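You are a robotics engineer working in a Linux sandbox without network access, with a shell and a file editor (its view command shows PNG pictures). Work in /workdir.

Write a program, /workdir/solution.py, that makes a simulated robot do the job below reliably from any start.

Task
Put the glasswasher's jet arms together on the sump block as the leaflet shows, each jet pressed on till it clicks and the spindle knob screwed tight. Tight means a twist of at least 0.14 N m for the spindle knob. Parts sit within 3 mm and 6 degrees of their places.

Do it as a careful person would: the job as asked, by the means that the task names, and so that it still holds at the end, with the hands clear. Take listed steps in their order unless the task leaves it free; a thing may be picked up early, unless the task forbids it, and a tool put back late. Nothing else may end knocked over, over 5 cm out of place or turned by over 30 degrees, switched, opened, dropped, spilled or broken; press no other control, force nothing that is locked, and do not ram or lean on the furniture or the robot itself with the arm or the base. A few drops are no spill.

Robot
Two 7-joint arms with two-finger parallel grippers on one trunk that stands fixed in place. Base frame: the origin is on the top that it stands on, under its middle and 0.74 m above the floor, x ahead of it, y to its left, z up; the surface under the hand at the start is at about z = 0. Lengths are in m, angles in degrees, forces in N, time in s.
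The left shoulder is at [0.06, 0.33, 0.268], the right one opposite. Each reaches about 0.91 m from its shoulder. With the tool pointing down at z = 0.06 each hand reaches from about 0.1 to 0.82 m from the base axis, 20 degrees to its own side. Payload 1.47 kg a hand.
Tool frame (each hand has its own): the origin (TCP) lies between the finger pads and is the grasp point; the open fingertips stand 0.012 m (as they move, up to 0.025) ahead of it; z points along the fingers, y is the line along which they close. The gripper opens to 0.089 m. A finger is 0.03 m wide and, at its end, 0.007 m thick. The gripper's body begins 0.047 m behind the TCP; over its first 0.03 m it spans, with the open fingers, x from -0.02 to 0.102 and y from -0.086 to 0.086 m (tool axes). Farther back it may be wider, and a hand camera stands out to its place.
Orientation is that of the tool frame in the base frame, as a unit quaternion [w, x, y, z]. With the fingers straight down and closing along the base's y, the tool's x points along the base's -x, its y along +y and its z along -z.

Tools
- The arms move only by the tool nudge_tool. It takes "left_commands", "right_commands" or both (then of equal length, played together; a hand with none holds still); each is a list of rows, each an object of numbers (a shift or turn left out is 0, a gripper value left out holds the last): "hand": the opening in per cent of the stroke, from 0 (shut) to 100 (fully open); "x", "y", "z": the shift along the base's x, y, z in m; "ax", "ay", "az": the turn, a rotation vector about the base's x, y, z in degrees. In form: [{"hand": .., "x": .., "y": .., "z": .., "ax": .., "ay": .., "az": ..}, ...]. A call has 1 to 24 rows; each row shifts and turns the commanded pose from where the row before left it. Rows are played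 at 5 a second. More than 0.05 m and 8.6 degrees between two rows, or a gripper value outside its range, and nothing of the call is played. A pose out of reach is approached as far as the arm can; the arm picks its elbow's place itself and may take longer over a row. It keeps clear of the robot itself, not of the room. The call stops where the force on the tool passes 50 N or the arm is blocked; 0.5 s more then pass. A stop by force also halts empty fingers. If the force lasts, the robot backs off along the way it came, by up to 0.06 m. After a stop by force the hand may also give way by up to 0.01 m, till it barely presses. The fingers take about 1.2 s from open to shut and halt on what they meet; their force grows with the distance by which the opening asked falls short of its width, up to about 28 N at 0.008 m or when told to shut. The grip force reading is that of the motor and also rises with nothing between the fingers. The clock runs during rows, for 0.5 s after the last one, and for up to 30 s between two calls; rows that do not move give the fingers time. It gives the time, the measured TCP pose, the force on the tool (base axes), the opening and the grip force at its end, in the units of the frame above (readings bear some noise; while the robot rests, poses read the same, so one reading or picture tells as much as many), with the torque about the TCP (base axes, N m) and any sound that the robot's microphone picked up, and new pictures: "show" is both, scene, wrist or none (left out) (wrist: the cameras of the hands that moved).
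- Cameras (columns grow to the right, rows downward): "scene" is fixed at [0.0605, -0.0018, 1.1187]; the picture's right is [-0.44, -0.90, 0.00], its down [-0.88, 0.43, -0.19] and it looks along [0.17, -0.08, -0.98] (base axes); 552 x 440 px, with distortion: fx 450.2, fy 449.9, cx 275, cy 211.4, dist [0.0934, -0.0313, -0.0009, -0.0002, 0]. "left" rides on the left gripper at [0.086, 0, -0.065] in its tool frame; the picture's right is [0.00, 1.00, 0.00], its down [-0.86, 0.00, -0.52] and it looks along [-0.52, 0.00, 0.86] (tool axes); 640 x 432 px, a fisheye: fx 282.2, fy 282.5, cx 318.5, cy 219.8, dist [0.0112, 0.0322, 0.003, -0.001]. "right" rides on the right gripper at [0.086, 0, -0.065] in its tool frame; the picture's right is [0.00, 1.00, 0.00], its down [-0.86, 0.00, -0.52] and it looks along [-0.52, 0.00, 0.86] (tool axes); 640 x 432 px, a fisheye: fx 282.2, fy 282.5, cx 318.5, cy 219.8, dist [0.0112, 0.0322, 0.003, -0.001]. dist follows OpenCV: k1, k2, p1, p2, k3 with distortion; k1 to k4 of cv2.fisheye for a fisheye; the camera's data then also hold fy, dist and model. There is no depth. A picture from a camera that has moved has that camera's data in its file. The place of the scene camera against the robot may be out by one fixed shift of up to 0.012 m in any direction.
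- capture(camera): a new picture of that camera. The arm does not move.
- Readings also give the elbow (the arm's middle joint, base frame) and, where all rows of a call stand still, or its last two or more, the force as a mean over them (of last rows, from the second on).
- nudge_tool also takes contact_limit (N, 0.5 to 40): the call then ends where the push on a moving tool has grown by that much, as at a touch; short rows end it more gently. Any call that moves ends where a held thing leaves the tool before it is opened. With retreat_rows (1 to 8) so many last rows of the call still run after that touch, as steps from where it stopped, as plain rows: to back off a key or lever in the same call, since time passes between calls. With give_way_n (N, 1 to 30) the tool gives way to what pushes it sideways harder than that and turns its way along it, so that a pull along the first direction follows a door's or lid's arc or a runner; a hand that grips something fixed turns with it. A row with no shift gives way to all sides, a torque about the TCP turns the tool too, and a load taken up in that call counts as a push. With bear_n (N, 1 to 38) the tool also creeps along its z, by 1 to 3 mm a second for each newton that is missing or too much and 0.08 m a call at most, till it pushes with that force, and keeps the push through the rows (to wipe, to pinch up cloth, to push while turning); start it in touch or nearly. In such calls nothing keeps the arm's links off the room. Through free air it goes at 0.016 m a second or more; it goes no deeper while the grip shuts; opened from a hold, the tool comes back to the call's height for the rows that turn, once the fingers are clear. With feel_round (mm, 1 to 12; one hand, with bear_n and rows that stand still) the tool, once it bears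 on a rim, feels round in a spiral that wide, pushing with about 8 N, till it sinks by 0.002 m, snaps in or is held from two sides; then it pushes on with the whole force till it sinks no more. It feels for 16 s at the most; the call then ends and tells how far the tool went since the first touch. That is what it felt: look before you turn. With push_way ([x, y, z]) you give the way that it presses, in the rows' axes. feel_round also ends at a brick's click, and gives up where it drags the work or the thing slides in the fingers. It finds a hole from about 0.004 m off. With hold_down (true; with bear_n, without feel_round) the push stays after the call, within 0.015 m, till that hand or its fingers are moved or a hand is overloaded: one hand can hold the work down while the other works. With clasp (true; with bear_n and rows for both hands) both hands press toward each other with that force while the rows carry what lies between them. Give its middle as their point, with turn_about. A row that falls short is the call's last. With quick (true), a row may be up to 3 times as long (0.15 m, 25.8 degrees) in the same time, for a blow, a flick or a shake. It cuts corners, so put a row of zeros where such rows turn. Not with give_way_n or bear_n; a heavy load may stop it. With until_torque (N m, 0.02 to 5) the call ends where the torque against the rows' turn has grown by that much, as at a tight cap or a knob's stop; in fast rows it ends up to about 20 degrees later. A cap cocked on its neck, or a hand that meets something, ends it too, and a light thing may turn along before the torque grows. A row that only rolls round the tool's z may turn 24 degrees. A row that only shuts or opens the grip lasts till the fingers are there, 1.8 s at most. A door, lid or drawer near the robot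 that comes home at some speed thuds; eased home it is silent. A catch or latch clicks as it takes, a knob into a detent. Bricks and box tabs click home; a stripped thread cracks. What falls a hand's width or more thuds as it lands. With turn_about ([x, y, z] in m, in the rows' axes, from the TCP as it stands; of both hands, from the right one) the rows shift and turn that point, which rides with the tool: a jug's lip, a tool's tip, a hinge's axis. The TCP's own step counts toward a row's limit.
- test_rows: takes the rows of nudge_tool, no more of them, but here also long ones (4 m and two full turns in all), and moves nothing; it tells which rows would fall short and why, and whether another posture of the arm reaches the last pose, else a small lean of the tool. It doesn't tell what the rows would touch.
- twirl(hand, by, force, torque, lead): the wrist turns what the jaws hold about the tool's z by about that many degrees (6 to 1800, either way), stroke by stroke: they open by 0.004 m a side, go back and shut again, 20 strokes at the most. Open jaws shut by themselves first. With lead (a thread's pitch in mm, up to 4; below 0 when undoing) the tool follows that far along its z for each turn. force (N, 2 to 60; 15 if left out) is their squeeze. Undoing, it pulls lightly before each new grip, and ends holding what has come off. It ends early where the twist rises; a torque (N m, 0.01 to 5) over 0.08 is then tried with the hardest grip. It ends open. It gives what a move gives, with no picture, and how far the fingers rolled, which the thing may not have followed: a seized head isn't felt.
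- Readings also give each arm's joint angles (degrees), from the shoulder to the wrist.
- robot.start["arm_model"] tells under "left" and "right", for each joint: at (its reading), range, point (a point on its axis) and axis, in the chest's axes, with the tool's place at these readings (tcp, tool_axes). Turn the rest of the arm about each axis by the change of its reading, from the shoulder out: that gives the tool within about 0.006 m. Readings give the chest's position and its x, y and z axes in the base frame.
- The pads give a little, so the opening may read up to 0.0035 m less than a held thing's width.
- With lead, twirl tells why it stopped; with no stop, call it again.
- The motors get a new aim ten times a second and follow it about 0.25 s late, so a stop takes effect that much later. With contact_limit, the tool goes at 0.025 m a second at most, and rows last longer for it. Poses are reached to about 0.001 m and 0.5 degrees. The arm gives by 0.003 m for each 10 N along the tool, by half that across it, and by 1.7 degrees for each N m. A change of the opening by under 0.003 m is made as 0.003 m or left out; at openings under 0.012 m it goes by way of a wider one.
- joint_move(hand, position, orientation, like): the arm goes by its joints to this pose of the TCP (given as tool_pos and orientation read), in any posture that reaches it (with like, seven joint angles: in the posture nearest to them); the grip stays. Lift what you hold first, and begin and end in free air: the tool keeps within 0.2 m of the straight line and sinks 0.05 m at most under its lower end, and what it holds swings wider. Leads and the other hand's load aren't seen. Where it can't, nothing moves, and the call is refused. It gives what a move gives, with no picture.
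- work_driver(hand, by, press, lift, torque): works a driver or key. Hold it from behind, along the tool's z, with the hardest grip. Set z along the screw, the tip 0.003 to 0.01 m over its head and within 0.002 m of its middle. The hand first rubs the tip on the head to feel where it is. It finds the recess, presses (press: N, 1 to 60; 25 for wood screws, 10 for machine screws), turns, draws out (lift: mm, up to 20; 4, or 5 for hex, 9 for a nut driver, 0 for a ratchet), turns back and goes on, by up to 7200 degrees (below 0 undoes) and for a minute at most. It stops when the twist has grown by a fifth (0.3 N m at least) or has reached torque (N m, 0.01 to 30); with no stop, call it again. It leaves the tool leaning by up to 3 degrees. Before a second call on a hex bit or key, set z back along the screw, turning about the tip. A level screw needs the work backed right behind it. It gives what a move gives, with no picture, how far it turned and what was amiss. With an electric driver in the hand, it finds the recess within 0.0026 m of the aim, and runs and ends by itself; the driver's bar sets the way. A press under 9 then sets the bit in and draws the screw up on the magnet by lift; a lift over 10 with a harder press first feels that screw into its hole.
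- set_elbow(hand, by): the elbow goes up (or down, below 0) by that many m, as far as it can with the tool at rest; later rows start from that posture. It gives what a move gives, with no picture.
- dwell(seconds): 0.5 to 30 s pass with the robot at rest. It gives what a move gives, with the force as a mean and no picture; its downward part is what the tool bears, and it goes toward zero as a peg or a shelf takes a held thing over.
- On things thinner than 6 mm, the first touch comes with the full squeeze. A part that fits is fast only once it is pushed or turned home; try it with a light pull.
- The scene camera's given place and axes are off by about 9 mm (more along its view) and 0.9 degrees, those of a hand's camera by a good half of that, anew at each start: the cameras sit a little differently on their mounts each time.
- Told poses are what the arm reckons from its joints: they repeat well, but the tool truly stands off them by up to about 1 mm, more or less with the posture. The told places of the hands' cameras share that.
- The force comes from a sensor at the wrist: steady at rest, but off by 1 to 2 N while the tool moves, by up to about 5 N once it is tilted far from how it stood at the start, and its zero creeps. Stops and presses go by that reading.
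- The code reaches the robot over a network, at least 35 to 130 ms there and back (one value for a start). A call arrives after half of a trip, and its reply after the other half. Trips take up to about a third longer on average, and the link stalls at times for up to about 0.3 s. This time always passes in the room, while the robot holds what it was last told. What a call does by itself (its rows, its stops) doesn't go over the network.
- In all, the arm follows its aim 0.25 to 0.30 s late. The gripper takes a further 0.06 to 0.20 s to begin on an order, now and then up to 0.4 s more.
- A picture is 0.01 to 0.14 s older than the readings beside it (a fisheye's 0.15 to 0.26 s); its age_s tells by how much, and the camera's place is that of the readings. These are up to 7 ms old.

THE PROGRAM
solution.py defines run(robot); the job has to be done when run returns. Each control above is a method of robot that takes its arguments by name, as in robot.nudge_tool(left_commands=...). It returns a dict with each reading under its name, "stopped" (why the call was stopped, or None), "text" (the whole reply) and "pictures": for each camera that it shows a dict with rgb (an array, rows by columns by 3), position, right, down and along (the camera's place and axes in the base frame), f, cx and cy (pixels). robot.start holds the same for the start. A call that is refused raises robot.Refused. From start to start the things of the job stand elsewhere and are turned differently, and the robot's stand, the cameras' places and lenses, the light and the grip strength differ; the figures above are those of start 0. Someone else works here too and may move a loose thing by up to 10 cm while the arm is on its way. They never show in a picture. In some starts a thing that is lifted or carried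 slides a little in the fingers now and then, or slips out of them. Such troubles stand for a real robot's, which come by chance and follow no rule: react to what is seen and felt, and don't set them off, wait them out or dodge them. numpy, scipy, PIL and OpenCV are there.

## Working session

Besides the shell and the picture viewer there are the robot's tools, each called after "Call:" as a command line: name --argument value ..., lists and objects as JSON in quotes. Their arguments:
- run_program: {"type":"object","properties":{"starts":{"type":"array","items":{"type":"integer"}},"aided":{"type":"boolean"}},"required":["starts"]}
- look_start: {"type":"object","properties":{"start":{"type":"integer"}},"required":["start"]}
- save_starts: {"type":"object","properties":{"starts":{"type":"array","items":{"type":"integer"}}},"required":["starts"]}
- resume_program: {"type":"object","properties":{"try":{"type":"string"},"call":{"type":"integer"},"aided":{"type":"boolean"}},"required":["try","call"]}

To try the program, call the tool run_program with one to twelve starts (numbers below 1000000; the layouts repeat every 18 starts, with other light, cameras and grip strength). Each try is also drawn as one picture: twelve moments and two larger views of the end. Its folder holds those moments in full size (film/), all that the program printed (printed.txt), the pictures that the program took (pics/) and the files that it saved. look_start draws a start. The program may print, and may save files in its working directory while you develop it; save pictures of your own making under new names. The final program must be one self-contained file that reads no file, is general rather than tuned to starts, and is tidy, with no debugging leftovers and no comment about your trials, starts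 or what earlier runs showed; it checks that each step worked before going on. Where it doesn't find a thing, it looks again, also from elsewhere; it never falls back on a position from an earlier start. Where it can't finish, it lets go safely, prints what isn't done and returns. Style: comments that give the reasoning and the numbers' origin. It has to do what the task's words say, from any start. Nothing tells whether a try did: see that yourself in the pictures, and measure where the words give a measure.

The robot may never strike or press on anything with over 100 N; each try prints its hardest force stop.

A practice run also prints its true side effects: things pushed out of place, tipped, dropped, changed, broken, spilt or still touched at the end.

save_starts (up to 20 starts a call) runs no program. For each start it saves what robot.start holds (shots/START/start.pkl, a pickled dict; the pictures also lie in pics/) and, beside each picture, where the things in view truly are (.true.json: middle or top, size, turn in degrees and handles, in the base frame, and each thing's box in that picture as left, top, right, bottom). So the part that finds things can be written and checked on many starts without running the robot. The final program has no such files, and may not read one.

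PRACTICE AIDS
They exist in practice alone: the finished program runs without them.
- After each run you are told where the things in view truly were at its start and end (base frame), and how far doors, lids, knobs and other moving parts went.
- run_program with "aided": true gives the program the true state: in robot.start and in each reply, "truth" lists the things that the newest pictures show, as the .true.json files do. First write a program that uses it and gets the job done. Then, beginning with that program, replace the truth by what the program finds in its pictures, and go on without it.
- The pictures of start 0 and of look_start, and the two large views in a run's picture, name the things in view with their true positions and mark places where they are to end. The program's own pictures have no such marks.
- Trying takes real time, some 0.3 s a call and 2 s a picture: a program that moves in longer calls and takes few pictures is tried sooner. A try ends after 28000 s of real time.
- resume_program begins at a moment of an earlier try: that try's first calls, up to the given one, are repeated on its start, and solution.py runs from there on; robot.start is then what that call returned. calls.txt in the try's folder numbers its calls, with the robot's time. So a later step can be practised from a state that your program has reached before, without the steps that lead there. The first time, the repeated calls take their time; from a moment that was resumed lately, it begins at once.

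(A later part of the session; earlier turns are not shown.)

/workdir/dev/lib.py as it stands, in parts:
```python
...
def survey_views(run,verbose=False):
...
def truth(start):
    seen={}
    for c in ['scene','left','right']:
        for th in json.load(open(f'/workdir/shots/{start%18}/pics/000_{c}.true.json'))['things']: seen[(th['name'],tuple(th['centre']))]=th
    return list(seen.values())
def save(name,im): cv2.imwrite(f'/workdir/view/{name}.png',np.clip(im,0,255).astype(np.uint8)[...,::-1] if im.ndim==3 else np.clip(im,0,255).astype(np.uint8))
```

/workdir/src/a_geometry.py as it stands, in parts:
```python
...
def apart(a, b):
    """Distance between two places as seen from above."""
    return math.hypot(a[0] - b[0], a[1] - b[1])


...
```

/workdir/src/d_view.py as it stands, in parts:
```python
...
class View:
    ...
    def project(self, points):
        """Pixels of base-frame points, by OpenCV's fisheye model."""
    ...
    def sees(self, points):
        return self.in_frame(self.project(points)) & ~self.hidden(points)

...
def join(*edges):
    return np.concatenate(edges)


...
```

```bash
cd /workdir; cat src/d_view.py src/e_shapes.py
```

```text
# ---------------------------------------------------------------------------------- pictures

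# The hand camera's nominal place and axes (right, down, along) in the tool frame.
CAMERA_PLACE = np.array([0.086, 0.0, -0.065])
CAMERA_AXES = Rotation.from_euler("zy", [90, -31.12], degrees=True).as_matrix()


class View:
    """A hand camera's picture with the pose of the tool that took it."""

    def __init__(self, picture, tool_pos, tool_rot, width, mount):
        self.lens = {key: picture[key] for key in ("f", "fy", "cx", "cy", "dist")}
        self.rgb = cv2.GaussianBlur(picture["rgb"].astype(np.float32), (0, 0), 0.6)
        self.tool_pos, self.tool_rot, self.width = tool_pos, tool_rot, width
        self.held = None        # the box, in the tool frame, of what the hand holds
        self.colours = self.unhidden = None
        self.set_mount(mount)

    def set_mount(self, mount):
        """`mount` is the camera's shift (m) and turn (rad) off its nominal place, in its axes."""
        self.pos = self.from_tool(CAMERA_PLACE + CAMERA_AXES @ mount[:3])
        self.rot = self.tool_rot @ CAMERA_AXES @ Rotation.from_rotvec(mount[3:6]).as_matrix()

    def from_tool(self, points):
        return self.tool_pos + points @ self.tool_rot.T

    def to_tool(self, points):
        return (points - self.tool_pos) @ self.tool_rot

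    def project(self, points):
        """Pixels of base-frame points, by OpenCV's fisheye model."""
        x, y, z = np.moveaxis((points - self.pos) @ self.rot, -1, 0)
        radius = np.maximum(np.hypot(x, y), 1e-9)
        angle = np.minimum(np.arctan2(radius, z), 1.6)
        scale = angle * np.polyval([*self.lens["dist"][::-1], 1.0], angle * angle) / radius
        return np.stack([self.lens["cx"] + self.lens["f"] * x * scale,
                         self.lens["cy"] + self.lens["fy"] * y * scale], -1)

    def ray(self, pixels):
        """The directions in the base frame in which pixels look."""
        offset = (pixels - (self.lens["cx"], self.lens["cy"])) / (self.lens["f"], self.lens["fy"])
        bent = angle = np.linalg.norm(offset, axis=-1, keepdims=True)
        for _ in range(8):
            angle = bent / np.polyval([*self.lens["dist"][::-1], 1.0], angle * angle)
        return np.concatenate([unit(offset) * np.sin(angle), np.cos(angle)], -1) @ self.rot.T

    def in_frame(self, pixels):
        """Within the picture and its image circle, whose rim is black from about 325 px on."""
        rows, columns = self.rgb.shape[:2]
        u, v = pixels[..., 0], pixels[..., 1]
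        return ((u > 3) & (u < columns - 4) & (v > 3) & (v < rows - 4)
                & (np.hypot(u - self.lens["cx"], v - self.lens["cy"]) < 315))

    def hidden(self, points, margin=0.001):
        """Which points lie behind the hand's own fingers or body, or behind what it holds."""
        boxes = gripper_boxes(self.width)[:11]
        low = np.c_[boxes[:, [0, 2]], np.full(len(boxes), -0.15)] - margin
        high = boxes[:, [1, 3, 4]] + margin
        if self.held is not None:
            low, high = np.vstack([low, self.held[0]]), np.vstack([high, self.held[1]])
        eye = self.to_tool(self.pos)
        way = self.to_tool(points) - eye
        way = np.where(np.abs(way) < 1e-9, 1e-9, way)
        behind = np.zeros(points.shape[:-1], bool)
        for a, b in zip(low, high):
            first, second = (a - eye) / way, (b - eye) / way
            enter, leave = np.minimum(first, second).max(-1), np.maximum(first, second).min(-1)
            behind |= (enter < leave) & (enter < 1) & (leave > 0)
        return behind

    def sees(self, points):
        return self.in_frame(self.project(points)) & ~self.hidden(points)

    def open_pixels(self):
        """1 where the picture shows the room, 0 where it shows the hand or nothing."""
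        if self.unhidden is None:
            rows, columns = self.rgb.shape[:2]
            pixels = np.dstack(np.meshgrid(np.arange(1.5, columns, 4), np.arange(1.5, rows, 4)))
            free = self.in_frame(pixels) & ~self.hidden(self.pos + self.ray(pixels), 0.002)
            self.unhidden = cv2.resize(free.astype(np.float32), (columns, rows))
        return self.unhidden

    def sample(self, pixels, image=None, how=cv2.INTER_LINEAR):
        image = self.rgb if image is None else image
        rows = pixels.reshape(-1, pixels.shape[-2], 2).astype(np.float32)
        values = cv2.remap(image, rows, None, how, borderMode=cv2.BORDER_REPLICATE)
        return values.reshape(pixels.shape[:-1] + image.shape[2:])


# Edges of a model are arrays of shape (n, 2, 3): a point on an edge and a second one 0.1 mm
# further along it, so that moving or projecting the array takes the edge's direction along.

def join(*edges):
    return np.concatenate(edges)


def line(start, end, count):
    points = np.linspace(start, end, count)
    return np.stack([points, points + 1e-4 * unit(np.subtract(end, start))], 1)


def arc(radius, z, start=0.0, span=360.0, count=36):
    angles = np.radians(start + span * (np.arange(count) + 0.5) / count)
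    angles = np.stack([angles, angles + 1e-4 / radius], 1)
    return np.stack([radius * np.cos(angles), radius * np.sin(angles), np.full_like(angles, z)], -1)


def across(view, edges):
    """Where edges lie in the picture, and the direction across them."""
    pixels = view.project(edges)
    along = unit(pixels[..., 1, :] - pixels[..., 0, :])
    return pixels[..., 0, :], np.stack([along[..., 1], -along[..., 0]], -1)


def edge_contrast(view, edges):
    """Relative change of colour over 2 px across each edge; edges may have leading axes."""
    pixels, normals = across(view, edges)
    a, b = view.sample(pixels + normals), view.sample(pixels - normals)
    return np.linalg.norm(a - b, axis=-1) / (np.linalg.norm(a + b, axis=-1) / 2 + 20)


def nearest_edges(view, edges, reach):
    """Looks up to `reach` px across each model edge for the picture's edge, to a fraction of a px.

    Gives the pixels, the normals and which of them showed an edge at all.
    """
    pixels, normals = across(view, edges)
    steps = np.arange(-reach - 0.75, reach + 0.8, 0.25)
    colours = view.sample(pixels[:, None] + steps[:, None] * normals[:, None], how=cv2.INTER_CUBIC)
    slope = np.linalg.norm(colours[:, 4:] - colours[:, :-4], axis=-1)
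    left, middle, right = slope[:, :-2], slope[:, 1:-1], slope[:, 2:]
    steps = steps[3:-3]
    peaks = middle * ((middle >= left) & (middle > right)) / (1 + (steps / reach) ** 2)
    pick = np.arange(len(edges)), peaks.argmax(1)
    bend = np.minimum(left[pick] - 2 * middle[pick] + right[pick], -1e-6)
    offset = steps[pick[1]] + 0.25 * np.clip((left[pick] - right[pick]) / (2 * bend), -1, 1)
    # Grain alone makes slopes of up to about 3 grey levels a pixel.
    return pixels + offset[:, None] * normals, normals, peaks[pick] > 3.5


def best_guess(views, model, guesses):
    """Of the guessed parameters, those whose edges show the most contrast."""
    scores = np.zeros(len(guesses))
    for view in views:
        edges = np.array([model(view, guess) for guess in guesses])
        shown = view.sees(edges[len(edges) // 2, :, 0])
        if shown.any():
            # The root keeps a few glaring edges from outvoting many faint ones.
            scores += np.sqrt(np.minimum(edge_contrast(view, edges[:, shown]), 0.5)).sum(1)
    return np.array(guesses[scores.argmax()], float)


def fit_edges(views, model, start, spread, reaches=(3.0, 1.5, 1.0), occluded=True):
    """Adjusts the parameters of `model(view, parameters)` till its edges lie on the pictures'.

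    `spread` tells how far each parameter may be expected to lie from `start`. Gives the
    parameters and the share of the visible edges that were found within 0.7 px.
    """
    start, spread = np.array(start, float), np.array(spread, float)
    values = start.copy()
    for reach in reaches:
        matches, shown_count = [], 0
        for view in views:
            edges = model(view, values)
            shown = view.sees(edges[:, 0]) if occluded else np.ones(len(edges), bool)
            pixels, normals, found = nearest_edges(view, edges, reach)
            keep = shown & found
            matches.append((view, keep, pixels[keep], normals[keep]))
            shown_count += shown.sum()
        if sum(keep.sum() for _, keep, _, _ in matches) < 2 * len(values) + 4:
            return values, 0.0

        def misses(trial):
            points = [model(view, trial)[keep, 0] for view, keep, _, _ in matches]
            return np.concatenate([((view.project(at) - pixels) * normals).sum(1) for at, (
                view, _, pixels, normals) in zip(points, matches)])

        def cost(steps):
            # A good edge is found to about 0.2 px, which sets the weight of the expectation.
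            return np.r_[misses(start + steps * spread), 0.2 * steps / np.hypot(1, steps / 3) ** 0.5]

        steps = least_squares(cost, (values - start) / spread, loss="cauchy", f_scale=0.25 * reach,
                              diff_step=None, max_nfev=12).x
        values = start + steps * spread
    return values, (np.abs(misses(values)) < 0.7).sum() / shown_count


def calibrate(views):
    """Finds how a hand camera really sits on its mount, from the fingers in its pictures.

    The fingers are the one thing whose place in the tool frame is known exactly, and they stand
    just where the camera has to be right. Pictures at several openings fix all six freedoms.
    """
    # The mount may be out by 2 cm, so first try shifts on a grid of 1.5 x 1.5 x 3 mm.
    shifts = np.mgrid[-0.018:0.0181:0.0015, -0.018:0.0181:0.0015, -0.024:0.0241:0.003]
    shifts = shifts.reshape(3, -1).T
    scores = np.zeros(len(shifts))
    for view in views:
        view.set_mount(np.zeros(6))
        edges = view.from_tool(finger_outline(view.width)[::2])
        pixels, normals = across(view, edges[None] - (shifts @ view.rot.T)[:, None, None])
        grey = cv2.GaussianBlur(np.log(view.rgb.mean(2) + 10), (0, 0), 1.5)
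        a, b = view.sample(pixels + 3 * normals, grey), view.sample(pixels - 3 * normals, grey)
        # Fingers are black: an edge counts the more, the darker its dark side is.
        dark = np.minimum(a, b) < np.percentile(grey[grey > math.log(14)], 25)
        scores += (np.minimum(np.abs(a - b), 0.6) * dark).sum(1)

    def model(view, mount):
        view.set_mount(mount)
        return view.from_tool(finger_outline(view.width))

    # The camera's axes are good to about 0.4 degrees (0.007 rad).
    return fit_edges(views, model, vec(shifts[scores.argmax()], 0, 0, 0),
                     [0.003] * 3 + [0.007] * 3, reaches=(5.0, 3.0, 1.5, 1.0), occluded=False)


# ------------------------------------------------------------------------ what things look like

def turned_edges(profile, bore, eye):
    """The edges of a turned part that show from `eye`, both in the part's own frame."""
    radii, heights = np.array(profile, float).T / 1000
    edges = [arc(radius, z) for radius, z in zip(radii, heights)]
    if bore > 0.003:
        edges += [arc(bore, heights[-1], count=20), arc(bore, heights[0], count=20)]
    for r0, z0, r1, z1 in zip(radii, heights, radii[1:], heights[1:]):
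        if z1 > z0:
            # The line of sight grazes a cone's flank this far round from the eye's side.
            cosine = (r0 + (r1 - r0) * (eye[2] - z0) / (z1 - z0)) / max(apart(eye, (0, 0)), 1e-6)
            for side in (-1, 1) if abs(cosine) < 1 else ():
                way = heading(bearing(eye) + side * math.degrees(math.acos(cosine)))
                flank = line(r0 * way + z0 * UP, r1 * way + z1 * UP, 3 + int((z1 - z0) / 0.003))
                edges.append(flank[1:-1])
    edges = join(*edges)
    # An edge is hidden if the way from it to the eye runs through the part.
    way = edges[:, :1] + np.linspace(0.001, 0.06, 40)[:, None] * unit(eye - edges[:, :1])
    radius, z = np.hypot(way[..., 0], way[..., 1]), way[..., 2]
    solid = ((z > heights[0]) & (z < heights[-1]) & (radius > bore)
             & (radius < np.interp(z, heights, radii) - 1e-4))
    return edges[~solid.any(1)]


def arm_edges(kind):
    """The outline of a jet arm's top face, with its bore and the tops of its nipples."""
    z, (inner, outer) = kind.height, kind.half_widths
    root = math.sqrt(kind.radius ** 2 - inner ** 2)
    bulge = math.degrees(math.acos(inner / kind.radius)) - 8
    edges = [arc(kind.bore, z, count=24)]
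    for a in (-1, 1):
        edges.append(arc(kind.radius, z, 90 * a - bulge, 2 * bulge, 8))
        edges.append(line(vec(a * kind.reach, -0.6 * outer, z), vec(a * kind.reach, 0.6 * outer, z), 5))
        edges += [line(vec(a * root, b * inner, z), vec(a * kind.reach, b * outer, z), 24)[1:-1]
                  for b in (-1, 1)]
        edges += [arc(kind.nipple_radius, z + NIPPLE_HEIGHT, count=10) + vec(a * x, 0, 0)
                  for x in kind.nipples]
    return join(*edges)


def block_edges():
    corners = [vec(a * BLOCK_HALF[0], b * BLOCK_HALF[1], BLOCK_TOP)
               for a, b in ((1, 1), (-1, 1), (-1, -1), (1, -1))]
    sides = [line(a, b, 26)[1:-1] for a, b in zip(corners, corners[1:] + corners[:1])]
    return join(*sides, *(arc(radius, BLOCK_TOP) + vec(x, 0, 0) for x, radius in WELLS.values()))


def edges_of(thing, view):
    if isinstance(thing.kind, Round):
        return turned_edges(thing.kind.profile, thing.kind.bore, thing.local(view.pos))
    return arm_edges(thing.kind) if isinstance(thing.kind, JetArm) else block_edges()


def fit_thing(views, thing, spread, search=(), axes=np.eye(3), edges=edges_of):
    """Moves a thing's model till it fits the pictures; gives the thing so moved and the fit's worth.

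    `spread` holds the expected error of its shift along `axes` (m) and of its turn about them
    (degrees), 0 where it is fixed. `search` lists (index, range, step) to be tried first.
    """
    spread = np.array(spread, float)
    free = spread > 0
    own = {view: edges(thing, view) for view in views}

    def moved(values):
        change = np.zeros(6)
        change[free] = values
        spin = Rotation.from_rotvec(axes @ change[3:], degrees=True).as_matrix()
        return Thing(thing.kind, thing.pos + axes @ change[:3], spin @ thing.rot)

    def model(view, values):
        return moved(values).carry(own[view])

    start = np.zeros(free.sum())
    if search:
        grids = np.meshgrid(*(np.arange(-span, span + step / 2, step) for _, span, step in search))
        guesses = np.zeros((grids[0].size, 6))
        for (index, _, _), grid in zip(search, grids):
            guesses[:, index] = grid.ravel()
        start = best_guess(views, model, guesses[:, free])
    values, worth = fit_edges(views, model, start, spread[free])
    return moved(values), worth


def ramp(value, low, high):
    return np.clip((value - low) / (high - low), 0, 1)


def colour_maps(view):
    """For each colour, how much each pixel is of it (0 to 1).

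    Colours are taken as log ratios to the bench's green in the same picture, which cancels
    exposure and colour cast. Against the bench, grey things come out 0.3 less green than red.
    """
    if view.colours is None:
        logs = np.log(view.rgb + 6)
        ahead = view.pos + view.rot[:, 2] * view.pos[2]
        spots = np.mgrid[-0.25:0.25:0.01, -0.25:0.25:0.01, 0:1].reshape(3, -1).T + ahead * (1, 1, 0)
        samples = view.sample(view.project(spots[view.sees(spots)]), logs)
        greenness = samples[:, 1] - samples[:, 0]
        bench = np.median(samples[greenness > np.percentile(greenness, 85) - 0.12], 0)
        red, green, blue = np.moveaxis(logs - bench, -1, 0)
        over_red, over_blue = green - red, green - blue
        grey = ramp(-over_red, 0.10, 0.20) * ramp(-over_red, -0.75, -0.55) * ramp(
            -np.abs(over_blue), -0.40, -0.25)
        view.colours = {
            "bench": ramp(-np.abs(over_red), -0.20, -0.12) * ramp(-np.abs(over_blue), -0.22, -0.14)
            * ramp(green, -1.0, -0.75),
            "grey": grey,
            "blue": ramp(-over_blue, 0.22, 0.42),
            "red": ramp(-over_red, 0.70, 1.00) * ramp(-over_blue, -0.75, -0.50),
            "yellow": ramp(over_blue, 0.45, 0.75) * ramp(-over_red, 0.20, 0.35),
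            "green": ramp(over_blue, 0.18, 0.32) * ramp(over_red, 0.10, 0.25),
            "white": grey * ramp(green, 0.10, 0.30),
            "black": ramp(-green, 0.45, 0.70) * ramp(-over_red, 0.02, 0.12) * ramp(
                -over_red, -0.75, -0.55) * ramp(-np.abs(over_blue), -0.40, -0.25)}
    return view.colours
```

```bash
cd /workdir; cat src/f_find.py dev/lib.py dev/t_survey.py
```

```text
# ------------------------------------------------------------------------------ finding things

# Plans of the bench cover what the hands can reach, in cells of 3 mm.
CELL = 0.003
PLAN = np.moveaxis(np.mgrid[-0.06:0.84:CELL, -0.99:0.90:CELL], 0, -1)


def plan_of(views, z, colours):
    """The named colours on the level z as seen from above, nearer cameras counting for more."""
    points = np.dstack([PLAN, np.full(PLAN.shape[:2], z)])
    sums, total = np.zeros((len(colours),) + PLAN.shape[:2], np.float32), 1e-6
    for view in views:
        pixels = view.project(points)
        weight = (view.sample(pixels, view.open_pixels()) * view.in_frame(pixels)
                  * (view.pos[2] / np.linalg.norm(points - view.pos, axis=-1)) ** 4)
        total = total + weight
        for layer, colour in zip(sums, colours):
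            layer += weight * view.sample(pixels, colour_maps(view)[colour])
    return sums / total


def best_match(layers, pattern, radius, yaws):
    """Lays a pattern on a plan at every place and yaw; gives the best place, yaw and score.

    `pattern(x, y)` lists (layer, region, weight); the score is the weighted mean of the regions.
    """
    cells = int(radius / CELL)
    x, y = np.mgrid[-cells:cells + 1, -cells:cells + 1] * CELL
    best = (None, None, -1.0)
    for yaw in yaws:
        c, s = heading(yaw)[:2]
        score = sum(weight * cv2.filter2D(layers[layer], -1, (region / region.sum()).astype(np.float32),
                                          borderType=cv2.BORDER_CONSTANT)
                    for layer, region, weight in pattern(c * x + s * y, c * y - s * x))
        cell = np.unravel_index(score.argmax(), score.shape)
        if score[cell] > best[2]:
            best = (vec(PLAN[cell], 0), yaw, float(score[cell]))
    return best


def find_block(views):
    def pattern(x, y):
        out = np.maximum(np.abs(x) - BLOCK_HALF[0], np.abs(y) - BLOCK_HALF[1])
        return [(0, (out < 0) & (out > -0.02), 0.5), (1, (out > 0.004) & (out < 0.025), 0.5)]

    pos, yaw, score = best_match(plan_of(views, BLOCK_TOP, ("grey", "bench")), pattern, 0.16,
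                                 range(0, 180, 3))
    if score < 0.6:
        return None
    # Only its two unlike wells tell the block's ends apart.
    close = sorted(views, key=lambda view: not view.sees(pos[None])[0] or apart(view.pos, pos))[:4]
    fits = [fit_thing(close, standing("block", pos, yaw + half_turn), (0.003, 0.003, 0, 0, 0, 2),
                      ((0, 0.006, 0.002), (1, 0.006, 0.002), (5, 3, 1))) for half_turn in (0, 180)]
    return max(fits, key=lambda fit: fit[1])[0]


def find_leaflet(views):
    """Its front foot: a pale strip with bench before it and on both sides."""
    def pattern(x, y):
        beside = np.abs(y) - LEAFLET_WIDTH / 2
        strip = (x > 0) & (x < 0.03)
        return [(0, strip & (beside < 0), 0.35), (1, (x < 0) & (x > -0.03) & (beside < 0), 0.35),
                (1, strip & (beside > 0) & (beside < 0.03), 0.3)]

    pos, yaw, score = best_match(plan_of(views, 0.002, ("grey", "bench")), pattern, 0.25,
                                 np.arange(-30, 31, 1.5))
    return standing("leaflet", pos, yaw) if score > 0.6 else None


def find_bench(views):
    """The bench top's far end and its two sides, where walls may stand."""
    top = plan_of(views, 0.0, ("bench",))[0] > 0.5
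    rows = np.flatnonzero(top.sum(1) * CELL > 0.15)
    columns = np.flatnonzero(top.sum(0) * CELL > 0.15)
    return PLAN[rows[-1], 0, 0], PLAN[0, columns[0], 1], PLAN[0, columns[-1], 1]


def find_jet_arm(views, kind):
    def pattern(x, y):
        beside = np.abs(y) - np.interp(np.abs(x), (0, kind.reach), kind.half_widths)
        beyond = np.abs(x) - kind.reach
        return [(0, (beside < -0.002) & (beyond < 0), 0.4),
                (1, (beside > 0.003) & (beside < 0.012) & (beyond < 0), 0.3),
                (2, (beside < -0.002) & (beyond > 0) & (beyond < CAP_LENGTH), 0.3)]

    layers = plan_of(views, kind.height - 0.002, ("grey", "bench", kind.colour))
    pos, yaw, score = best_match(layers, pattern, 0.15, range(0, 180, 2))
    if score < 0.62:
        return None
    close = sorted(views, key=lambda view: not view.sees(pos[None])[0] or apart(view.pos, pos))[:3]
    return fit_thing(close, standing(kind, pos, yaw), (0.003, 0.003, 0, 0, 0, 2),
                     ((0, 0.004, 0.002), (1, 0.004, 0.002), (5, 2, 1)))[0]


def coloured_rims(kind):
    """Points round the stretch of a part that has its colour: of the filter, only the collar."""
    profile = kind.profile[2:] if kind is FILTER else kind.profile
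    return join(*(arc(radius / 1000, z / 1000, count=16)[:, 0] for radius, z in profile))


def likeness(view, thing):
    """How well a patch of the part's colour fills just the part's outline; None if out of sight."""
    rims = thing.carry(coloured_rims(thing.kind))
    if view.sees(rims).mean() < 0.9:
        return None
    pixels = view.project(rims)
    pad = 4 + int(0.006 * view.lens["f"] / np.linalg.norm(thing.pos - view.pos))
    corner = np.maximum(pixels.min(0).astype(int) - pad - 1, 0)
    end = pixels.max(0).astype(int) + pad + 2
    window = np.s_[corner[1]:end[1], corner[0]:end[0]]
    colour, bench = (colour_maps(view)[name][window] for name in (thing.kind.colour, "bench"))

    def filled(outline):
        mask = np.zeros(colour.shape, np.uint8)
        corners = cv2.convexHull(np.round((outline - corner) * 16).astype(np.int32))
        return cv2.fillConvexPoly(mask, corners, 1, cv2.LINE_8, 4)

    inside = filled(pixels)
    away = cv2.distanceTransform(1 - inside, cv2.DIST_L2, 3)
    around = (away > 1.5) & (away <= pad)
    inside = cv2.erode(inside, np.ones((2, 2), np.uint8))
    if thing.kind in (RING, FILTER):
        inside &= 1 - filled(view.project(thing.carry(arc(thing.kind.bore, thing.kind.height)[:, 0])))
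    if not inside.any() or not around.any():
        return None
    # The bench around it tells a real part from its drawing in the leaflet.
    return (colour[inside > 0].mean() * max(1 - 2.5 * colour[around].mean(), 0)
            * ramp(bench[around].mean(), 0.0, 0.35))


def patches(view, kind):
    """Where parts of this kind would stand if the patches of their colour were such parts."""
    mask = (colour_maps(view)[kind.colour] * view.open_pixels() > 0.5).astype(np.uint8)
    count, _, boxes, middles = cv2.connectedComponentsWithStats(mask)
    level = coloured_rims(kind)[:, 2].mean()
    for box, middle in zip(boxes[1:], middles[1:]):
        way = view.ray(middle)
        if way[2] < -0.3:
            distance = (level - view.pos[2]) / way[2]
            size = max(box[2:4]) * distance / view.lens["f"]
            if 1.2 * kind.radius < size < 1.5 * math.hypot(2 * kind.radius, kind.height):
                yield (view.pos + distance * way) * (1, 1, 0)


def find_round(views, kind, taken=()):
    """Upright parts of this kind on the bench, the likeliest first, clear of the `taken` things."""
    rated = []
    for pos in (pos for view in views for pos in patches(view, kind)):
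        thing = standing(kind, pos)
        if any(covers(other, pos) for other in taken):
            continue
        scores = [score for view in views if apart(view.pos, pos) < 1.8 * view.pos[2]
                  and (score := likeness(view, thing)) is not None]
        if scores:
            # Other things hide a part from some sides, so the better half of the views decides.
            rated.append((np.mean(sorted(scores)[len(scores) // 2:]), thing))
    found = []
    for score, thing in sorted(rated, key=lambda pair: -pair[0]):
        if score > 0.4 and all(apart(thing.pos, other.pos) > 1.7 * kind.radius for _, other in found):
            found.append((score, thing))
    return found


def covers(thing, pos):
    """Whether a place on the bench is taken up by that thing."""
    x, y, _ = thing.local(pos)
    if isinstance(thing.kind, Round):
        return math.hypot(x, y) < thing.kind.radius + 0.005
    if isinstance(thing.kind, JetArm):
        return abs(x) < thing.kind.reach + CAP_LENGTH + 0.008 and abs(y) < thing.kind.radius
    if thing.kind == "leaflet":
        return x > 0 and abs(y) < LEAFLET_WIDTH / 2 + 0.005
    return abs(x) < BLOCK_HALF[0] + 0.01 and abs(y) < BLOCK_HALF[1] + 0.01


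import glob,pickle,time,json,sys
for f in sorted(glob.glob('/workdir/src/*.py')): exec(compile(open(f).read(),f,'exec'))
def mk(r,h,mount=np.zeros(6)):
    q=r[h+'_orientation']; return View(r['pictures'][h],np.array(r[h+'_tool_pos']),Rotation.from_quat([*q[1:],q[0]]).as_matrix(),r[h+'_width'],mount)
def survey_views(run,verbose=False):
    out=[]
    for h in ('left','right'):
        vs=[mk(pickle.load(open(f,'rb')),h) for f in sorted(glob.glob(f'{run}/snap*_{h}_sv.pkl'))]
        m,q=calibrate(vs)
        if verbose: print(run,h,np.round(m*([1e3]*3+[57.3]*3),2),round(q,2))
        for v in vs: v.set_mount(m)
        out+=vs
    return out
def truth(start):
    seen={}
    for c in ['scene','left','right']:
        for th in json.load(open(f'/workdir/shots/{start%18}/pics/000_{c}.true.json'))['things']: seen[(th['name'],tuple(th['centre']))]=th
    return list(seen.values())
def save(name,im): cv2.imwrite(f'/workdir/view/{name}.png',np.clip(im,0,255).astype(np.uint8)[...,::-1] if im.ndim==3 else np.clip(im,0,255).astype(np.uint8))
exec(open('dev/lib.py').read())
for run in sorted(glob.glob('runs/006_*')):
    vs=survey_views(run); T=truth(int(run.split('start')[1])); t0=time.time()
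    blk=find_block(vs); lf=find_leaflet(vs); print(run,'block',blk.pos.round(3),round(blk.yaw,1),'leaflet',lf.pos.round(3),lf.yaw.__round__(1),np.round(find_bench(vs),2))
    taken=[blk,lf]; out=[]
    def err(th):
        c=[t for t in T if t['name']==th.kind.name]; t=min(c,key=lambda t:apart(t['centre'],th.pos)); return '%.0f'%(1e3*apart(t['centre'],th.pos))+(' %.1fdeg'%wrap(th.yaw-t['yaw'],180) if 'arm' in t['name'] else '')
    for k in (WASH_ARM,RINSE_ARM):
        a=find_jet_arm(vs,k); out.append(k.name+' '+err(a)); taken.append(a)
    for k in ROUND_KINDS:
        f=find_round(vs,k,taken); out.append(k.name.split()[0]+' '+' '.join('%.2f/%s'%(s,err(t)) for s,t in f)); taken+=[t for s,t in f[:k.count]]
    print('   ',' | '.join(out),'t=%.1f'%(time.time()-t0))
```

```bash
cd /workdir; cat dev/base.py dev/kin.py dev/e4.py
```

```text
import numpy as np, cv2, pickle, math
from scipy.spatial.transform import Rotation as Rot

def quat_to_R(q):
    return Rot.from_quat([q[1], q[2], q[3], q[0]]).as_matrix()
def R_to_quat(R):
    q = Rot.from_matrix(R).as_quat()
    return [float(q[3]), float(q[0]), float(q[1]), float(q[2])]
DOWN = np.diag([-1.0, 1.0, -1.0])
def Rz(d): return Rot.from_euler('z', d, degrees=True).as_matrix()
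def Ry(d): return Rot.from_euler('y', d, degrees=True).as_matrix()
def Rx(d): return Rot.from_euler('x', d, degrees=True).as_matrix()

class Bot:
    def __init__(s, robot):
        s.r = robot; s.last = robot.start; s.n = 0; s.log=[]
    def pose(s, h):
        return np.array(s.last[h + '_tool_pos']), quat_to_R(s.last[h + '_orientation'])
    def rows(s, p0, R0, p1, R1, step=0.04, astep=8.0, hand=None):
        d = np.array(p1) - p0
        w = Rot.from_matrix(R1 @ R0.T).as_rotvec(degrees=True)
        n = max(1, int(math.ceil(max(np.linalg.norm(d) / step, np.linalg.norm(w) / astep))))
        row = dict(x=d[0] / n, y=d[1] / n, z=d[2] / n, ax=w[0] / n, ay=w[1] / n, az=w[2] / n)
        row = {k: float(v) for k, v in row.items()}
        if hand is not None: row['hand'] = hand
        return [dict(row) for _ in range(n)]
    def play(s, h, rows, **kw):
        for i in range(0, len(rows), 24):
            s.last = s.r.nudge_tool(**{h + '_commands': rows[i:i + 24]}, **kw)
            if s.last['stopped']:
                print('STOPPED', s.last['stopped']); break
        return s.last
    def go(s, h, p, R=None, step=0.04, hand=None, **kw):
        p0, R0 = s.pose(h)
        if R is None: R = R0
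        r = s.play(h, s.rows(p0, R0, p, R, step=step, hand=hand), **kw)
        p1, R1 = s.pose(h)
        print('go', h, np.round(p, 4), 'err', np.round((p1 - p) * 1000, 1), np.round(Rot.from_matrix(R1 @ R.T).as_rotvec(degrees=True), 2), r[h + '_joint angles'], r[h+'_contact_force'], 't', r['time_s'])
        return r
    def snap(s, cam, tag=''):
        r = s.r.capture(camera=cam)
        pickle.dump(r, open(f'snap_{s.n:03d}_{cam}{tag}.pkl', 'wb')); s.n += 1
        return r
    def jm(s, h, p, R, kin):
        q = kin.planar(np.array(p, float), R)
        try:
            s.last = s.r.joint_move(hand=h, position=[float(v) for v in p], orientation=R_to_quat(R), **({} if q is None else dict(like=[float(v) for v in np.degrees(q)])))
            print('jm', h, p, None if q is None else np.round(np.degrees(q)), s.last[h + '_joint angles'], s.last['stopped'], s.last['time_s'])
            return True
        except s.r.Refused as e:
            print('jm refused', h, p, e); return False
    def shot(s, h, tag=''):
        s.last = r = s.r.nudge_tool(**{h + '_commands': [{}, {}]}, show='none')
        c = s.r.capture(camera=h)
        r = dict(r); r['pictures'] = c['pictures']
        pickle.dump(r, open(f'snap_{s.n:03d}_{h}{tag}.pkl', 'wb')); s.n += 1
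class Kin:
    def __init__(s, start, side):
        m = start['arm_model'][side]
        A = np.array(start['chest axes'], float).T; o = np.array(start['chest position'], float)
        s.at = np.radians(m['at']); s.lim = np.radians(m['range'])
        s.pt = np.array(m['point']) @ A.T + o
        ax = np.array(m['axis']) @ A.T; s.ax = ax / np.linalg.norm(ax, axis=1, keepdims=True)
        s.tcp = A @ np.array(m['tcp']) + o
        s.R = Rot.from_matrix(A @ np.array(m['tool_axes']).T).as_matrix()
    def fk(s, q):
        R = np.eye(3); t = np.zeros(3); P = []; W = []
        turns = Rot.from_rotvec(s.ax * (q - s.at)[:, None]).as_matrix()
        for i in range(7):
            P.append(R @ s.pt[i] + t); W.append(R @ s.ax[i])
            R = R @ turns[i]; t = P[-1] - R @ s.pt[i]
        return R @ s.tcp + t, R @ s.R, np.array(P), np.array(W)
    def ik(s, p, R, seed, margin=4.0, pull=None):
        q = np.array(seed, float); lo = s.lim[:, 0] + np.radians(margin); hi = s.lim[:, 1] - np.radians(margin)
        for it in range(80):
            t, Rt, P, W = s.fk(q)
            e = np.r_[p - t, 0.2 * Rot.from_matrix(R @ Rt.T).as_rotvec()]
            if np.linalg.norm(e) < 2e-4: return q
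            J = np.vstack([np.cross(W, t - P).T, 0.2 * W.T])
            free = np.ones(7, bool)
            for _ in range(3):
                Jf = J * free
                dq = Jf.T @ np.linalg.solve(Jf @ Jf.T + 1e-4 * np.eye(6), e)
                out = ((q <= lo) & (dq < 0)) | ((q >= hi) & (dq > 0))
                if not out.any(): break
                free &= ~out
            q = np.clip(q + dq * min(1, 0.3 / np.abs(dq).max()), lo, hi)
        return None
    def planar(s, p, R):
        sh = s.pt[1]; az = math.atan2(p[1] - sh[1], p[0] - sh[0])
        q = np.radians([0, -20, 0, 130, 0, 65, 0.0])
        t = s.fk(q)[0]; az0 = math.atan2(t[1] - sh[1], t[0] - sh[0])
        q[0] = ((az - az0 + np.pi) % (2 * np.pi) - np.pi) * np.sign(s.ax[0][2])
        _, Rt, _, W = s.fk(q)
        q[6] = np.clip(Rot.from_matrix(R @ Rt.T).as_rotvec() @ W[6], -3.0, 3.0)
        return s.ik(np.array(p, float), R, q)
def run(robot):
    import sys, io
    sys.stdout = open('log.txt', 'w')
    b = Bot(robot); K = {h: Kin(robot.start, h) for h in ('left', 'right')}
    park = {'left': [0.35, 0.40, 0.30], 'right': [0.33, -0.52, 0.30]}
    for h in K: b.jm(h, park[h], Rz(90 if h == 'left' else -90) @ DOWN, K[h])
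    S = {'left': [(.35, .25, 90, 100), (.45, .10, 0, 100), (.42, .22, 180, 25), (.30, .05, 180, 100), (.33, .05, -90, 55)],
         'right': [(.33, -.45, -90, 100), (.42, -.20, 0, 100), (.33, -.30, 90, 55), (.30, -.15, 180, 100), (.42, -.42, 180, 25)]}
    for h in K:
        for x, y, yaw, op in S[h]:
            if b.jm(h, [x, y, 0.28], Rz(yaw) @ DOWN, K[h]):
                b.last = robot.nudge_tool(**{h + '_commands': [{'hand': op}]})
                b.shot(h, '_sv')
        b.jm(h, park[h], Rz(90 if h == 'left' else -90) @ DOWN, K[h])
    sys.stdout.flush()
```

View /workdir/start0/pics/000_scene.png

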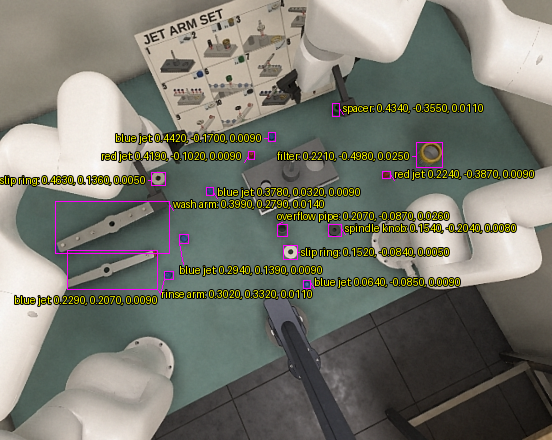

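View /workdir/start0/pics/000_right.png

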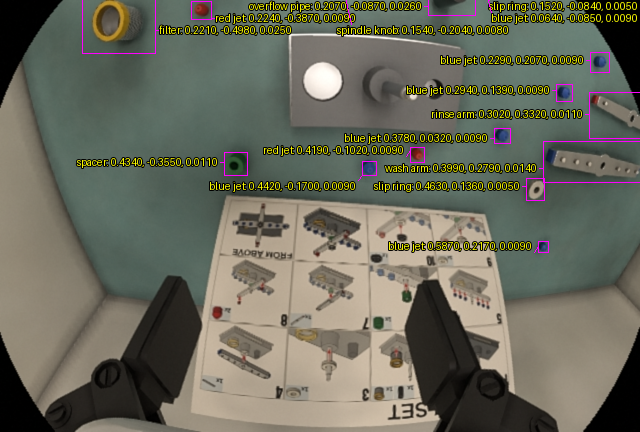

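```bash
cd /workdir; ls runs runs/006_start19 runs/006_start19/pics; python -c "
exec(open('dev/lib.py').read())
for s in range(18):
    T=truth(s)
    print(s,' | '.join('%s %.2f,%.2f'%(t['name'].split()[0][:3],t['centre'][0],t['centre'][1])+(' %d'%t['yaw'] if 'arm' in t['name'] else '') for t in sorted(T,key=lambda t:t['name'])))
"
```

```text
runs:
002_start10
003_start0
004_start0
005_start0
005_start11
005_start2
005_start5
006_start19
006_start21
006_start22
006_start28
006_start31
006_start34

runs/006_start19:
calls.txt
film
film.png
log.txt
pics
printed.txt
snap_000_left_sv.pkl
snap_001_left_sv.pkl
snap_002_left_sv.pkl
snap_003_left_sv.pkl
snap_004_left_sv.pkl
snap_005_right_sv.pkl
snap_006_right_sv.pkl
snap_007_right_sv.pkl
snap_008_right_sv.pkl
snap_009_right_sv.pkl
solution.py

runs/006_start19/pics:
000_left.json
000_left.png
000_right.json
000_right.png
000_scene.json
000_scene.png
007_left.json
007_left.png
012_left.json
012_left.png
017_left.json
017_left.png
022_left.json
022_left.png
027_left.json
027_left.png
033_right.json
033_right.png
038_right.json
038_right.png
043_right.json
043_right.png
048_right.json
048_right.png
053_right.json
053_right.png
0 blu 0.44,-0.17 | blu 0.38,0.03 | blu 0.29,0.14 | blu 0.23,0.21 | blu 0.06,-0.09 | blu 0.59,0.22 | fil 0.22,-0.50 | ove 0.21,-0.09 | red 0.42,-0.10 | red 0.22,-0.39 | rin 0.30,0.33 -96 | sli 0.46,0.14 | sli 0.15,-0.08 | spa 0.43,-0.35 | spi 0.15,-0.20 | was 0.40,0.28 -90
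1 blu 0.18,0.03 | blu 0.42,-0.06 | blu 0.22,-0.22 | blu 0.21,0.18 | blu 0.08,-0.14 | fil 0.41,-0.44 | jet 0.58,-0.14 -86 | ove 0.29,-0.37 | red 0.42,-0.16 | red 0.13,-0.18 | rin 0.33,0.27 -101 | sli 0.36,-0.02 | sli 0.42,0.05 | spa 0.24,-0.32 | spi 0.17,-0.44 | was 0.46,0.34 -94
2 blu 0.30,-0.02 | blu 0.19,-0.15 | blu 0.36,0.06 | blu 0.22,-0.02 | blu 0.33,0.16 | blu 0.44,-0.20 | fil 0.21,-0.34 | ove 0.42,-0.43 | red 0.22,-0.41 | red 0.19,-0.11 | rin 0.37,0.32 65 | sli 0.16,0.20 | sli 0.10,-0.06 | spa 0.37,-0.37 | spi 0.33,-0.42 | was 0.56,0.30 64
3 blu 0.38,0.05 | blu 0.13,-0.01 | blu 0.17,-0.14 | blu 0.22,-0.25 | blu 0.11,0.14 | blu 0.22,-0.01 | fil 0.27,-0.35 | ove 0.43,-0.18 | red 0.12,-0.06 | red 0.34,-0.41 | rin 0.35,0.25 -91 | sli 0.29,0.12 | sli 0.26,0.25 | spa 0.40,-0.36 | spi 0.29,-0.53 | was 0.47,0.26 -115
4 blu 0.38,0.03 | blu 0.36,-0.05 | blu 0.13,-0.12 | blu 0.35,0.15 | blu 0.41,-0.08 | blu 0.21,-0.25 | fil 0.44,-0.16 | ove 0.30,-0.07 | red 0.21,-0.47 | red 0.36,-0.52 | rin 0.26,0.29 72 | sli 0.33,-0.00 | sli 0.21,0.01 | spa 0.22,-0.41 | spi 0.16,-0.26 | was 0.44,0.21 -90
5 blu 0.15,-0.03 | blu 0.49,0.27 | blu 0.23,-0.15 | blu 0.42,-0.10 | blu 0.20,-0.09 | blu 0.36,0.07 | fil 0.17,-0.20 | ove 0.34,-0.38 | red 0.49,-0.45 | red 0.12,-0.17 | rin 0.31,0.31 -73 | sli 0.30,0.04 | sli 0.11,0.12 | spa 0.43,-0.27 | spi 0.19,-0.40 | was 0.40,0.27 -91
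6 blu 0.44,-0.19 | blu 0.45,0.06 | blu 0.23,-0.03 | blu 0.17,-0.07 | blu 0.44,-0.06 | blu 0.16,0.07 | fil 0.53,-0.54 | ove 0.22,-0.58 | red 0.43,-0.35 | red 0.12,-0.27 | rin 0.34,0.25 -91 | sli 0.28,0.03 | sli 0.21,0.15 | spa 0.30,-0.38 | spi 0.52,-0.44 | was 0.42,0.31 79
7 blu 0.11,0.12 | blu 0.17,0.12 | blu 0.21,-0.02 | blu 0.09,-0.05 | blu 0.27,-0.01 | blu 0.38,0.07 | fil 0.35,-0.48 | ove 0.18,-0.24 | red 0.19,-0.09 | red 0.42,-0.21 | rin 0.31,0.28 -83 | sli 0.49,0.31 | sli 0.12,-0.14 | spa 0.38,-0.35 | spi 0.44,-0.28 | was 0.41,0.28 -82
8 blu 0.18,-0.32 | blu 0.18,-0.13 | blu 0.04,-0.08 | blu 0.43,-0.12 | blu 0.28,0.34 | blu 0.34,-0.01 | fil 0.39,-0.38 | ove 0.30,-0.36 | red 0.29,-0.41 | red 0.32,-0.32 | rin 0.35,0.29 -90 | sli 0.26,0.23 | sli 0.35,0.12 | spa 0.12,-0.41 | spi 0.29,-0.49 | was 0.56,0.32 28
9 blu 0.46,-0.13 | blu 0.47,-0.18 | blu 0.23,0.09 | blu 0.46,0.33 | blu 0.30,0.01 | blu 0.20,-0.14 | fil 0.12,-0.12 | ove 0.45,-0.29 | red 0.19,-0.42 | red 0.28,-0.33 | rin 0.33,0.25 -79 | sli 0.24,0.33 | sli 0.58,0.12 | spa 0.35,-0.46 | spi 0.28,-0.41 | was 0.41,0.27 -90
10 blu 0.32,0.03 | blu 0.35,0.15 | blu 0.33,-0.24 | blu 0.22,0.02 | blu 0.06,-0.17 | blu 0.35,-0.06 | fil 0.25,-0.44 | ove 0.39,-0.38 | red 0.12,-0.12 | red 0.23,-0.52 | rin 0.23,0.29 -92 | sli 0.13,0.02 | sli 0.11,0.22 | spa 0.18,-0.56 | spi 0.17,-0.44 | was 0.41,0.34 -86
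11 blu 0.38,0.01 | blu 0.52,0.15 | blu 0.24,-0.32 | blu 0.17,0.30 | blu 0.17,-0.22 | blu 0.18,0.22 | fil 0.33,-0.36 | ove 0.20,-0.07 | red 0.28,-0.57 | red 0.35,-0.43 | rin 0.34,0.26 -90 | sli 0.28,0.08 | sli 0.46,0.35 | spa 0.15,-0.39 | spi 0.29,-0.48 | was 0.39,0.27 -89
12 blu 0.20,-0.11 | blu 0.15,-0.03 | blu 0.41,-0.01 | blu 0.21,0.03 | blu 0.46,0.38 | blu 0.44,-0.20 | fil 0.38,-0.34 | ove 0.23,-0.44 | red 0.16,-0.14 | red 0.24,-0.17 | rin 0.32,0.30 -84 | sli 0.16,0.14 | sli 0.24,0.12 | spa 0.43,-0.45 | spi 0.16,-0.28 | was 0.40,0.24 -87
13 blu 0.30,-0.04 | blu 0.35,-0.13 | blu 0.40,-0.33 | blu 0.15,-0.30 | blu 0.37,0.14 | blu 0.33,0.04 | fil 0.38,-0.57 | ove 0.38,-0.65 | red 0.25,-0.17 | red 0.20,-0.48 | rin 0.24,0.08 82 | sli 0.18,-0.12 | sli 0.24,-0.09 | spa 0.31,-0.62 | spi 0.10,-0.46 | was 0.47,0.18 73
14 blu 0.12,-0.15 | blu 0.41,0.00 | blu 0.43,-0.26 | blu 0.41,0.15 | blu 0.21,-0.26 | blu 0.44,0.07 | fil 0.36,-0.46 | ove 0.42,-0.17 | red 0.29,-0.54 | red 0.23,-0.06 | rin 0.20,0.28 -85 | sli 0.30,0.14 | sli 0.29,-0.02 | spa 0.25,-0.35 | spi 0.39,-0.32 | was 0.48,0.31 114
15 blu 0.25,0.19 | blu 0.25,0.01 | blu 0.31,-0.02 | blu 0.36,0.06 | blu 0.41,0.09 | blu 0.16,-0.21 | fil 0.13,-0.14 | ove 0.32,-0.37 | red 0.37,-0.20 | red 0.21,-0.34 | rin 0.15,0.09 -76 | sli 0.31,0.04 | sli 0.29,0.12 | spa 0.17,-0.29 | spi 0.29,-0.53 | was 0.44,0.31 -71
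16 blu 0.43,-0.27 | blu 0.16,0.06 | blu 0.46,-0.20 | blu 0.37,-0.01 | blu 0.43,-0.07 | blu 0.16,-0.07 | fil 0.14,-0.17 | ove 0.21,-0.16 | red 0.19,-0.44 | red 0.35,-0.38 | rin 0.10,0.19 -31 | sli 0.16,-0.01 | sli 0.29,0.30 | spa 0.33,-0.33 | spi 0.34,-0.50 | was 0.42,0.17 94
17 blu 0.47,0.01 | blu 0.24,-0.11 | blu 0.43,0.07 | blu 0.32,-0.08 | blu 0.21,-0.17 | blu 0.07,-0.13 | fil 0.19,-0.26 | ove 0.32,-0.62 | red 0.37,-0.53 | red 0.27,-0.58 | rin 0.14,0.17 -147 | sli 0.53,0.15 | sli 0.37,-0.10 | spa 0.17,-0.42 | spi 0.43,-0.40 | was 0.41,0.25 85
```

```bash
cd /workdir; cat > dev/t_black.py <<'E'
exec(open('dev/lib.py').read())
rows=[]
for run in sorted(glob.glob('runs/006_*')):
    vs=survey_views(run); T=truth(int(run.split('start')[1]))
    row=[]
    for nm in ('overflow pipe','spindle knob'):
        t=[t for t in T if t['name']==nm][0]; c=np.array(t['centre'])
        cand=sorted([v for v in vs if v.sees(c[None])[0]],key=lambda v:apart(v.pos,c))[:3]
        for v in cand:
            u,w=v.project(c).astype(int); pad=cv2.copyMakeBorder(v.rgb,40,40,40,40,cv2.BORDER_CONSTANT)
            crop=pad[w+10:w+70,u+10:u+70]
            lg=np.log(crop+6)
            row.append(cv2.resize(np.clip(crop*1.8,0,255),(170,170),interpolation=cv2.INTER_NEAREST))
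            cm=v.rgb[w-1:w+2,u-1:u+2].reshape(-1,3).mean(0)
            b=np.median(crop.reshape(-1,3),0)
            print(run[-7:],nm[:4],cm.round(),b.round(),(np.log(cm+6)-np.log(b+6)).round(2))
        while len(row)%3: row.append(np.zeros((170,170,3)))
    rows.append(np.hstack(row))
save('black',np.vstack(rows))
E
python dev/t_black.py
```

```text
start19 over [15. 17. 14.] [78. 86. 77.] [-1.37 -1.39 -1.4 ]
start19 over [2. 1. 1.] [77. 85. 75.] [-2.37 -2.51 -2.45]
start19 over [21. 22. 20.] [58. 66. 57.] [-0.85 -0.93 -0.88]
start19 spin [34. 31. 27.] [80. 89. 79.] [-0.77 -0.95 -0.95]
start19 spin [24. 21. 19.] [79. 89. 79.] [-1.05 -1.24 -1.25]
start19 spin [62. 54. 50.] [77. 86. 76.] [-0.21 -0.44 -0.38]
start21 over [27. 31. 27.] [63. 78. 68.] [-0.74 -0.81 -0.82]
start21 over [42. 45. 40.] [74. 92. 81.] [-0.5  -0.65 -0.64]
start21 over [23. 27. 24.] [ 81. 101.  89.] [-1.1  -1.17 -1.14]
start21 spin [35. 35. 30.] [74. 90. 78.] [-0.67 -0.85 -0.86]
start21 spin [42. 41. 36.] [75. 92. 79.] [-0.51 -0.73 -0.71]
start21 spin [30. 30. 26.] [ 87. 107.  93.] [-0.94 -1.15 -1.14]
start22 over [34. 36. 31.] [85. 99. 90.] [-0.81 -0.92 -0.95]
start22 over [64. 64. 59.] [ 93. 109.  99.] [-0.35 -0.5  -0.48]
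start22 over [29. 34. 30.] [83. 97. 88.] [-0.94 -0.95 -0.97]
start22 spin [43. 42. 38.] [ 86. 103.  93.] [-0.64 -0.81 -0.81]
start22 spin [40. 38. 34.] [75. 91. 83.] [-0.58 -0.78 -0.79]
start22 spin [40. 41. 37.] [83. 98. 89.] [-0.65 -0.79 -0.81]
start28 over [0. 0. 0.] [58. 70. 66.] [-2.37 -2.53 -2.47]
start28 over [17. 21. 20.] [ 92. 110. 106.] [-1.43 -1.46 -1.48]
start28 over [77. 75. 74.] [ 86. 102.  97.] [-0.11 -0.28 -0.26]
start28 spin [10. 10.  9.] [61. 73. 69.] [-1.43 -1.62 -1.59]
start28 spin [15. 15. 14.] [76. 91. 86.] [-1.35 -1.54 -1.51]
start28 spin [41. 39. 38.] [72. 83. 55.] [-0.5  -0.68 -0.32]
start31 over [20. 23. 19.] [ 88. 101.  89.] [-1.28 -1.32 -1.33]
start31 over [23. 25. 21.] [ 94. 107.  93.] [-1.23 -1.28 -1.28]
start31 over [20. 22. 19.] [ 94. 110.  95.] [-1.34 -1.41 -1.4 ]
start31 spin [72. 65. 59.] [ 99. 111.  98.] [-0.3  -0.5  -0.47]
start31 spin [63. 58. 51.] [ 96. 108.  95.] [-0.39 -0.57 -0.56]
start31 spin [65. 60. 54.] [84. 93. 82.] [-0.24 -0.4  -0.38]
start34 over [27. 31. 32.] [ 81.  99. 100.] [-0.97 -1.03 -1.02]
start34 over [24. 29. 29.] [ 90. 110. 111.] [-1.18 -1.19 -1.19]
start34 over [24. 30. 29.] [ 93. 115. 115.] [-1.2  -1.22 -1.23]
start34 spin [23. 26. 26.] [74. 92. 90.] [-1.   -1.12 -1.1 ]
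start34 spin [37. 37. 36.] [78. 95. 95.] [-0.68 -0.86 -0.86]
start34 spin [38. 37. 38.] [ 87. 109. 108.] [-0.76 -0.98 -0.96]
```

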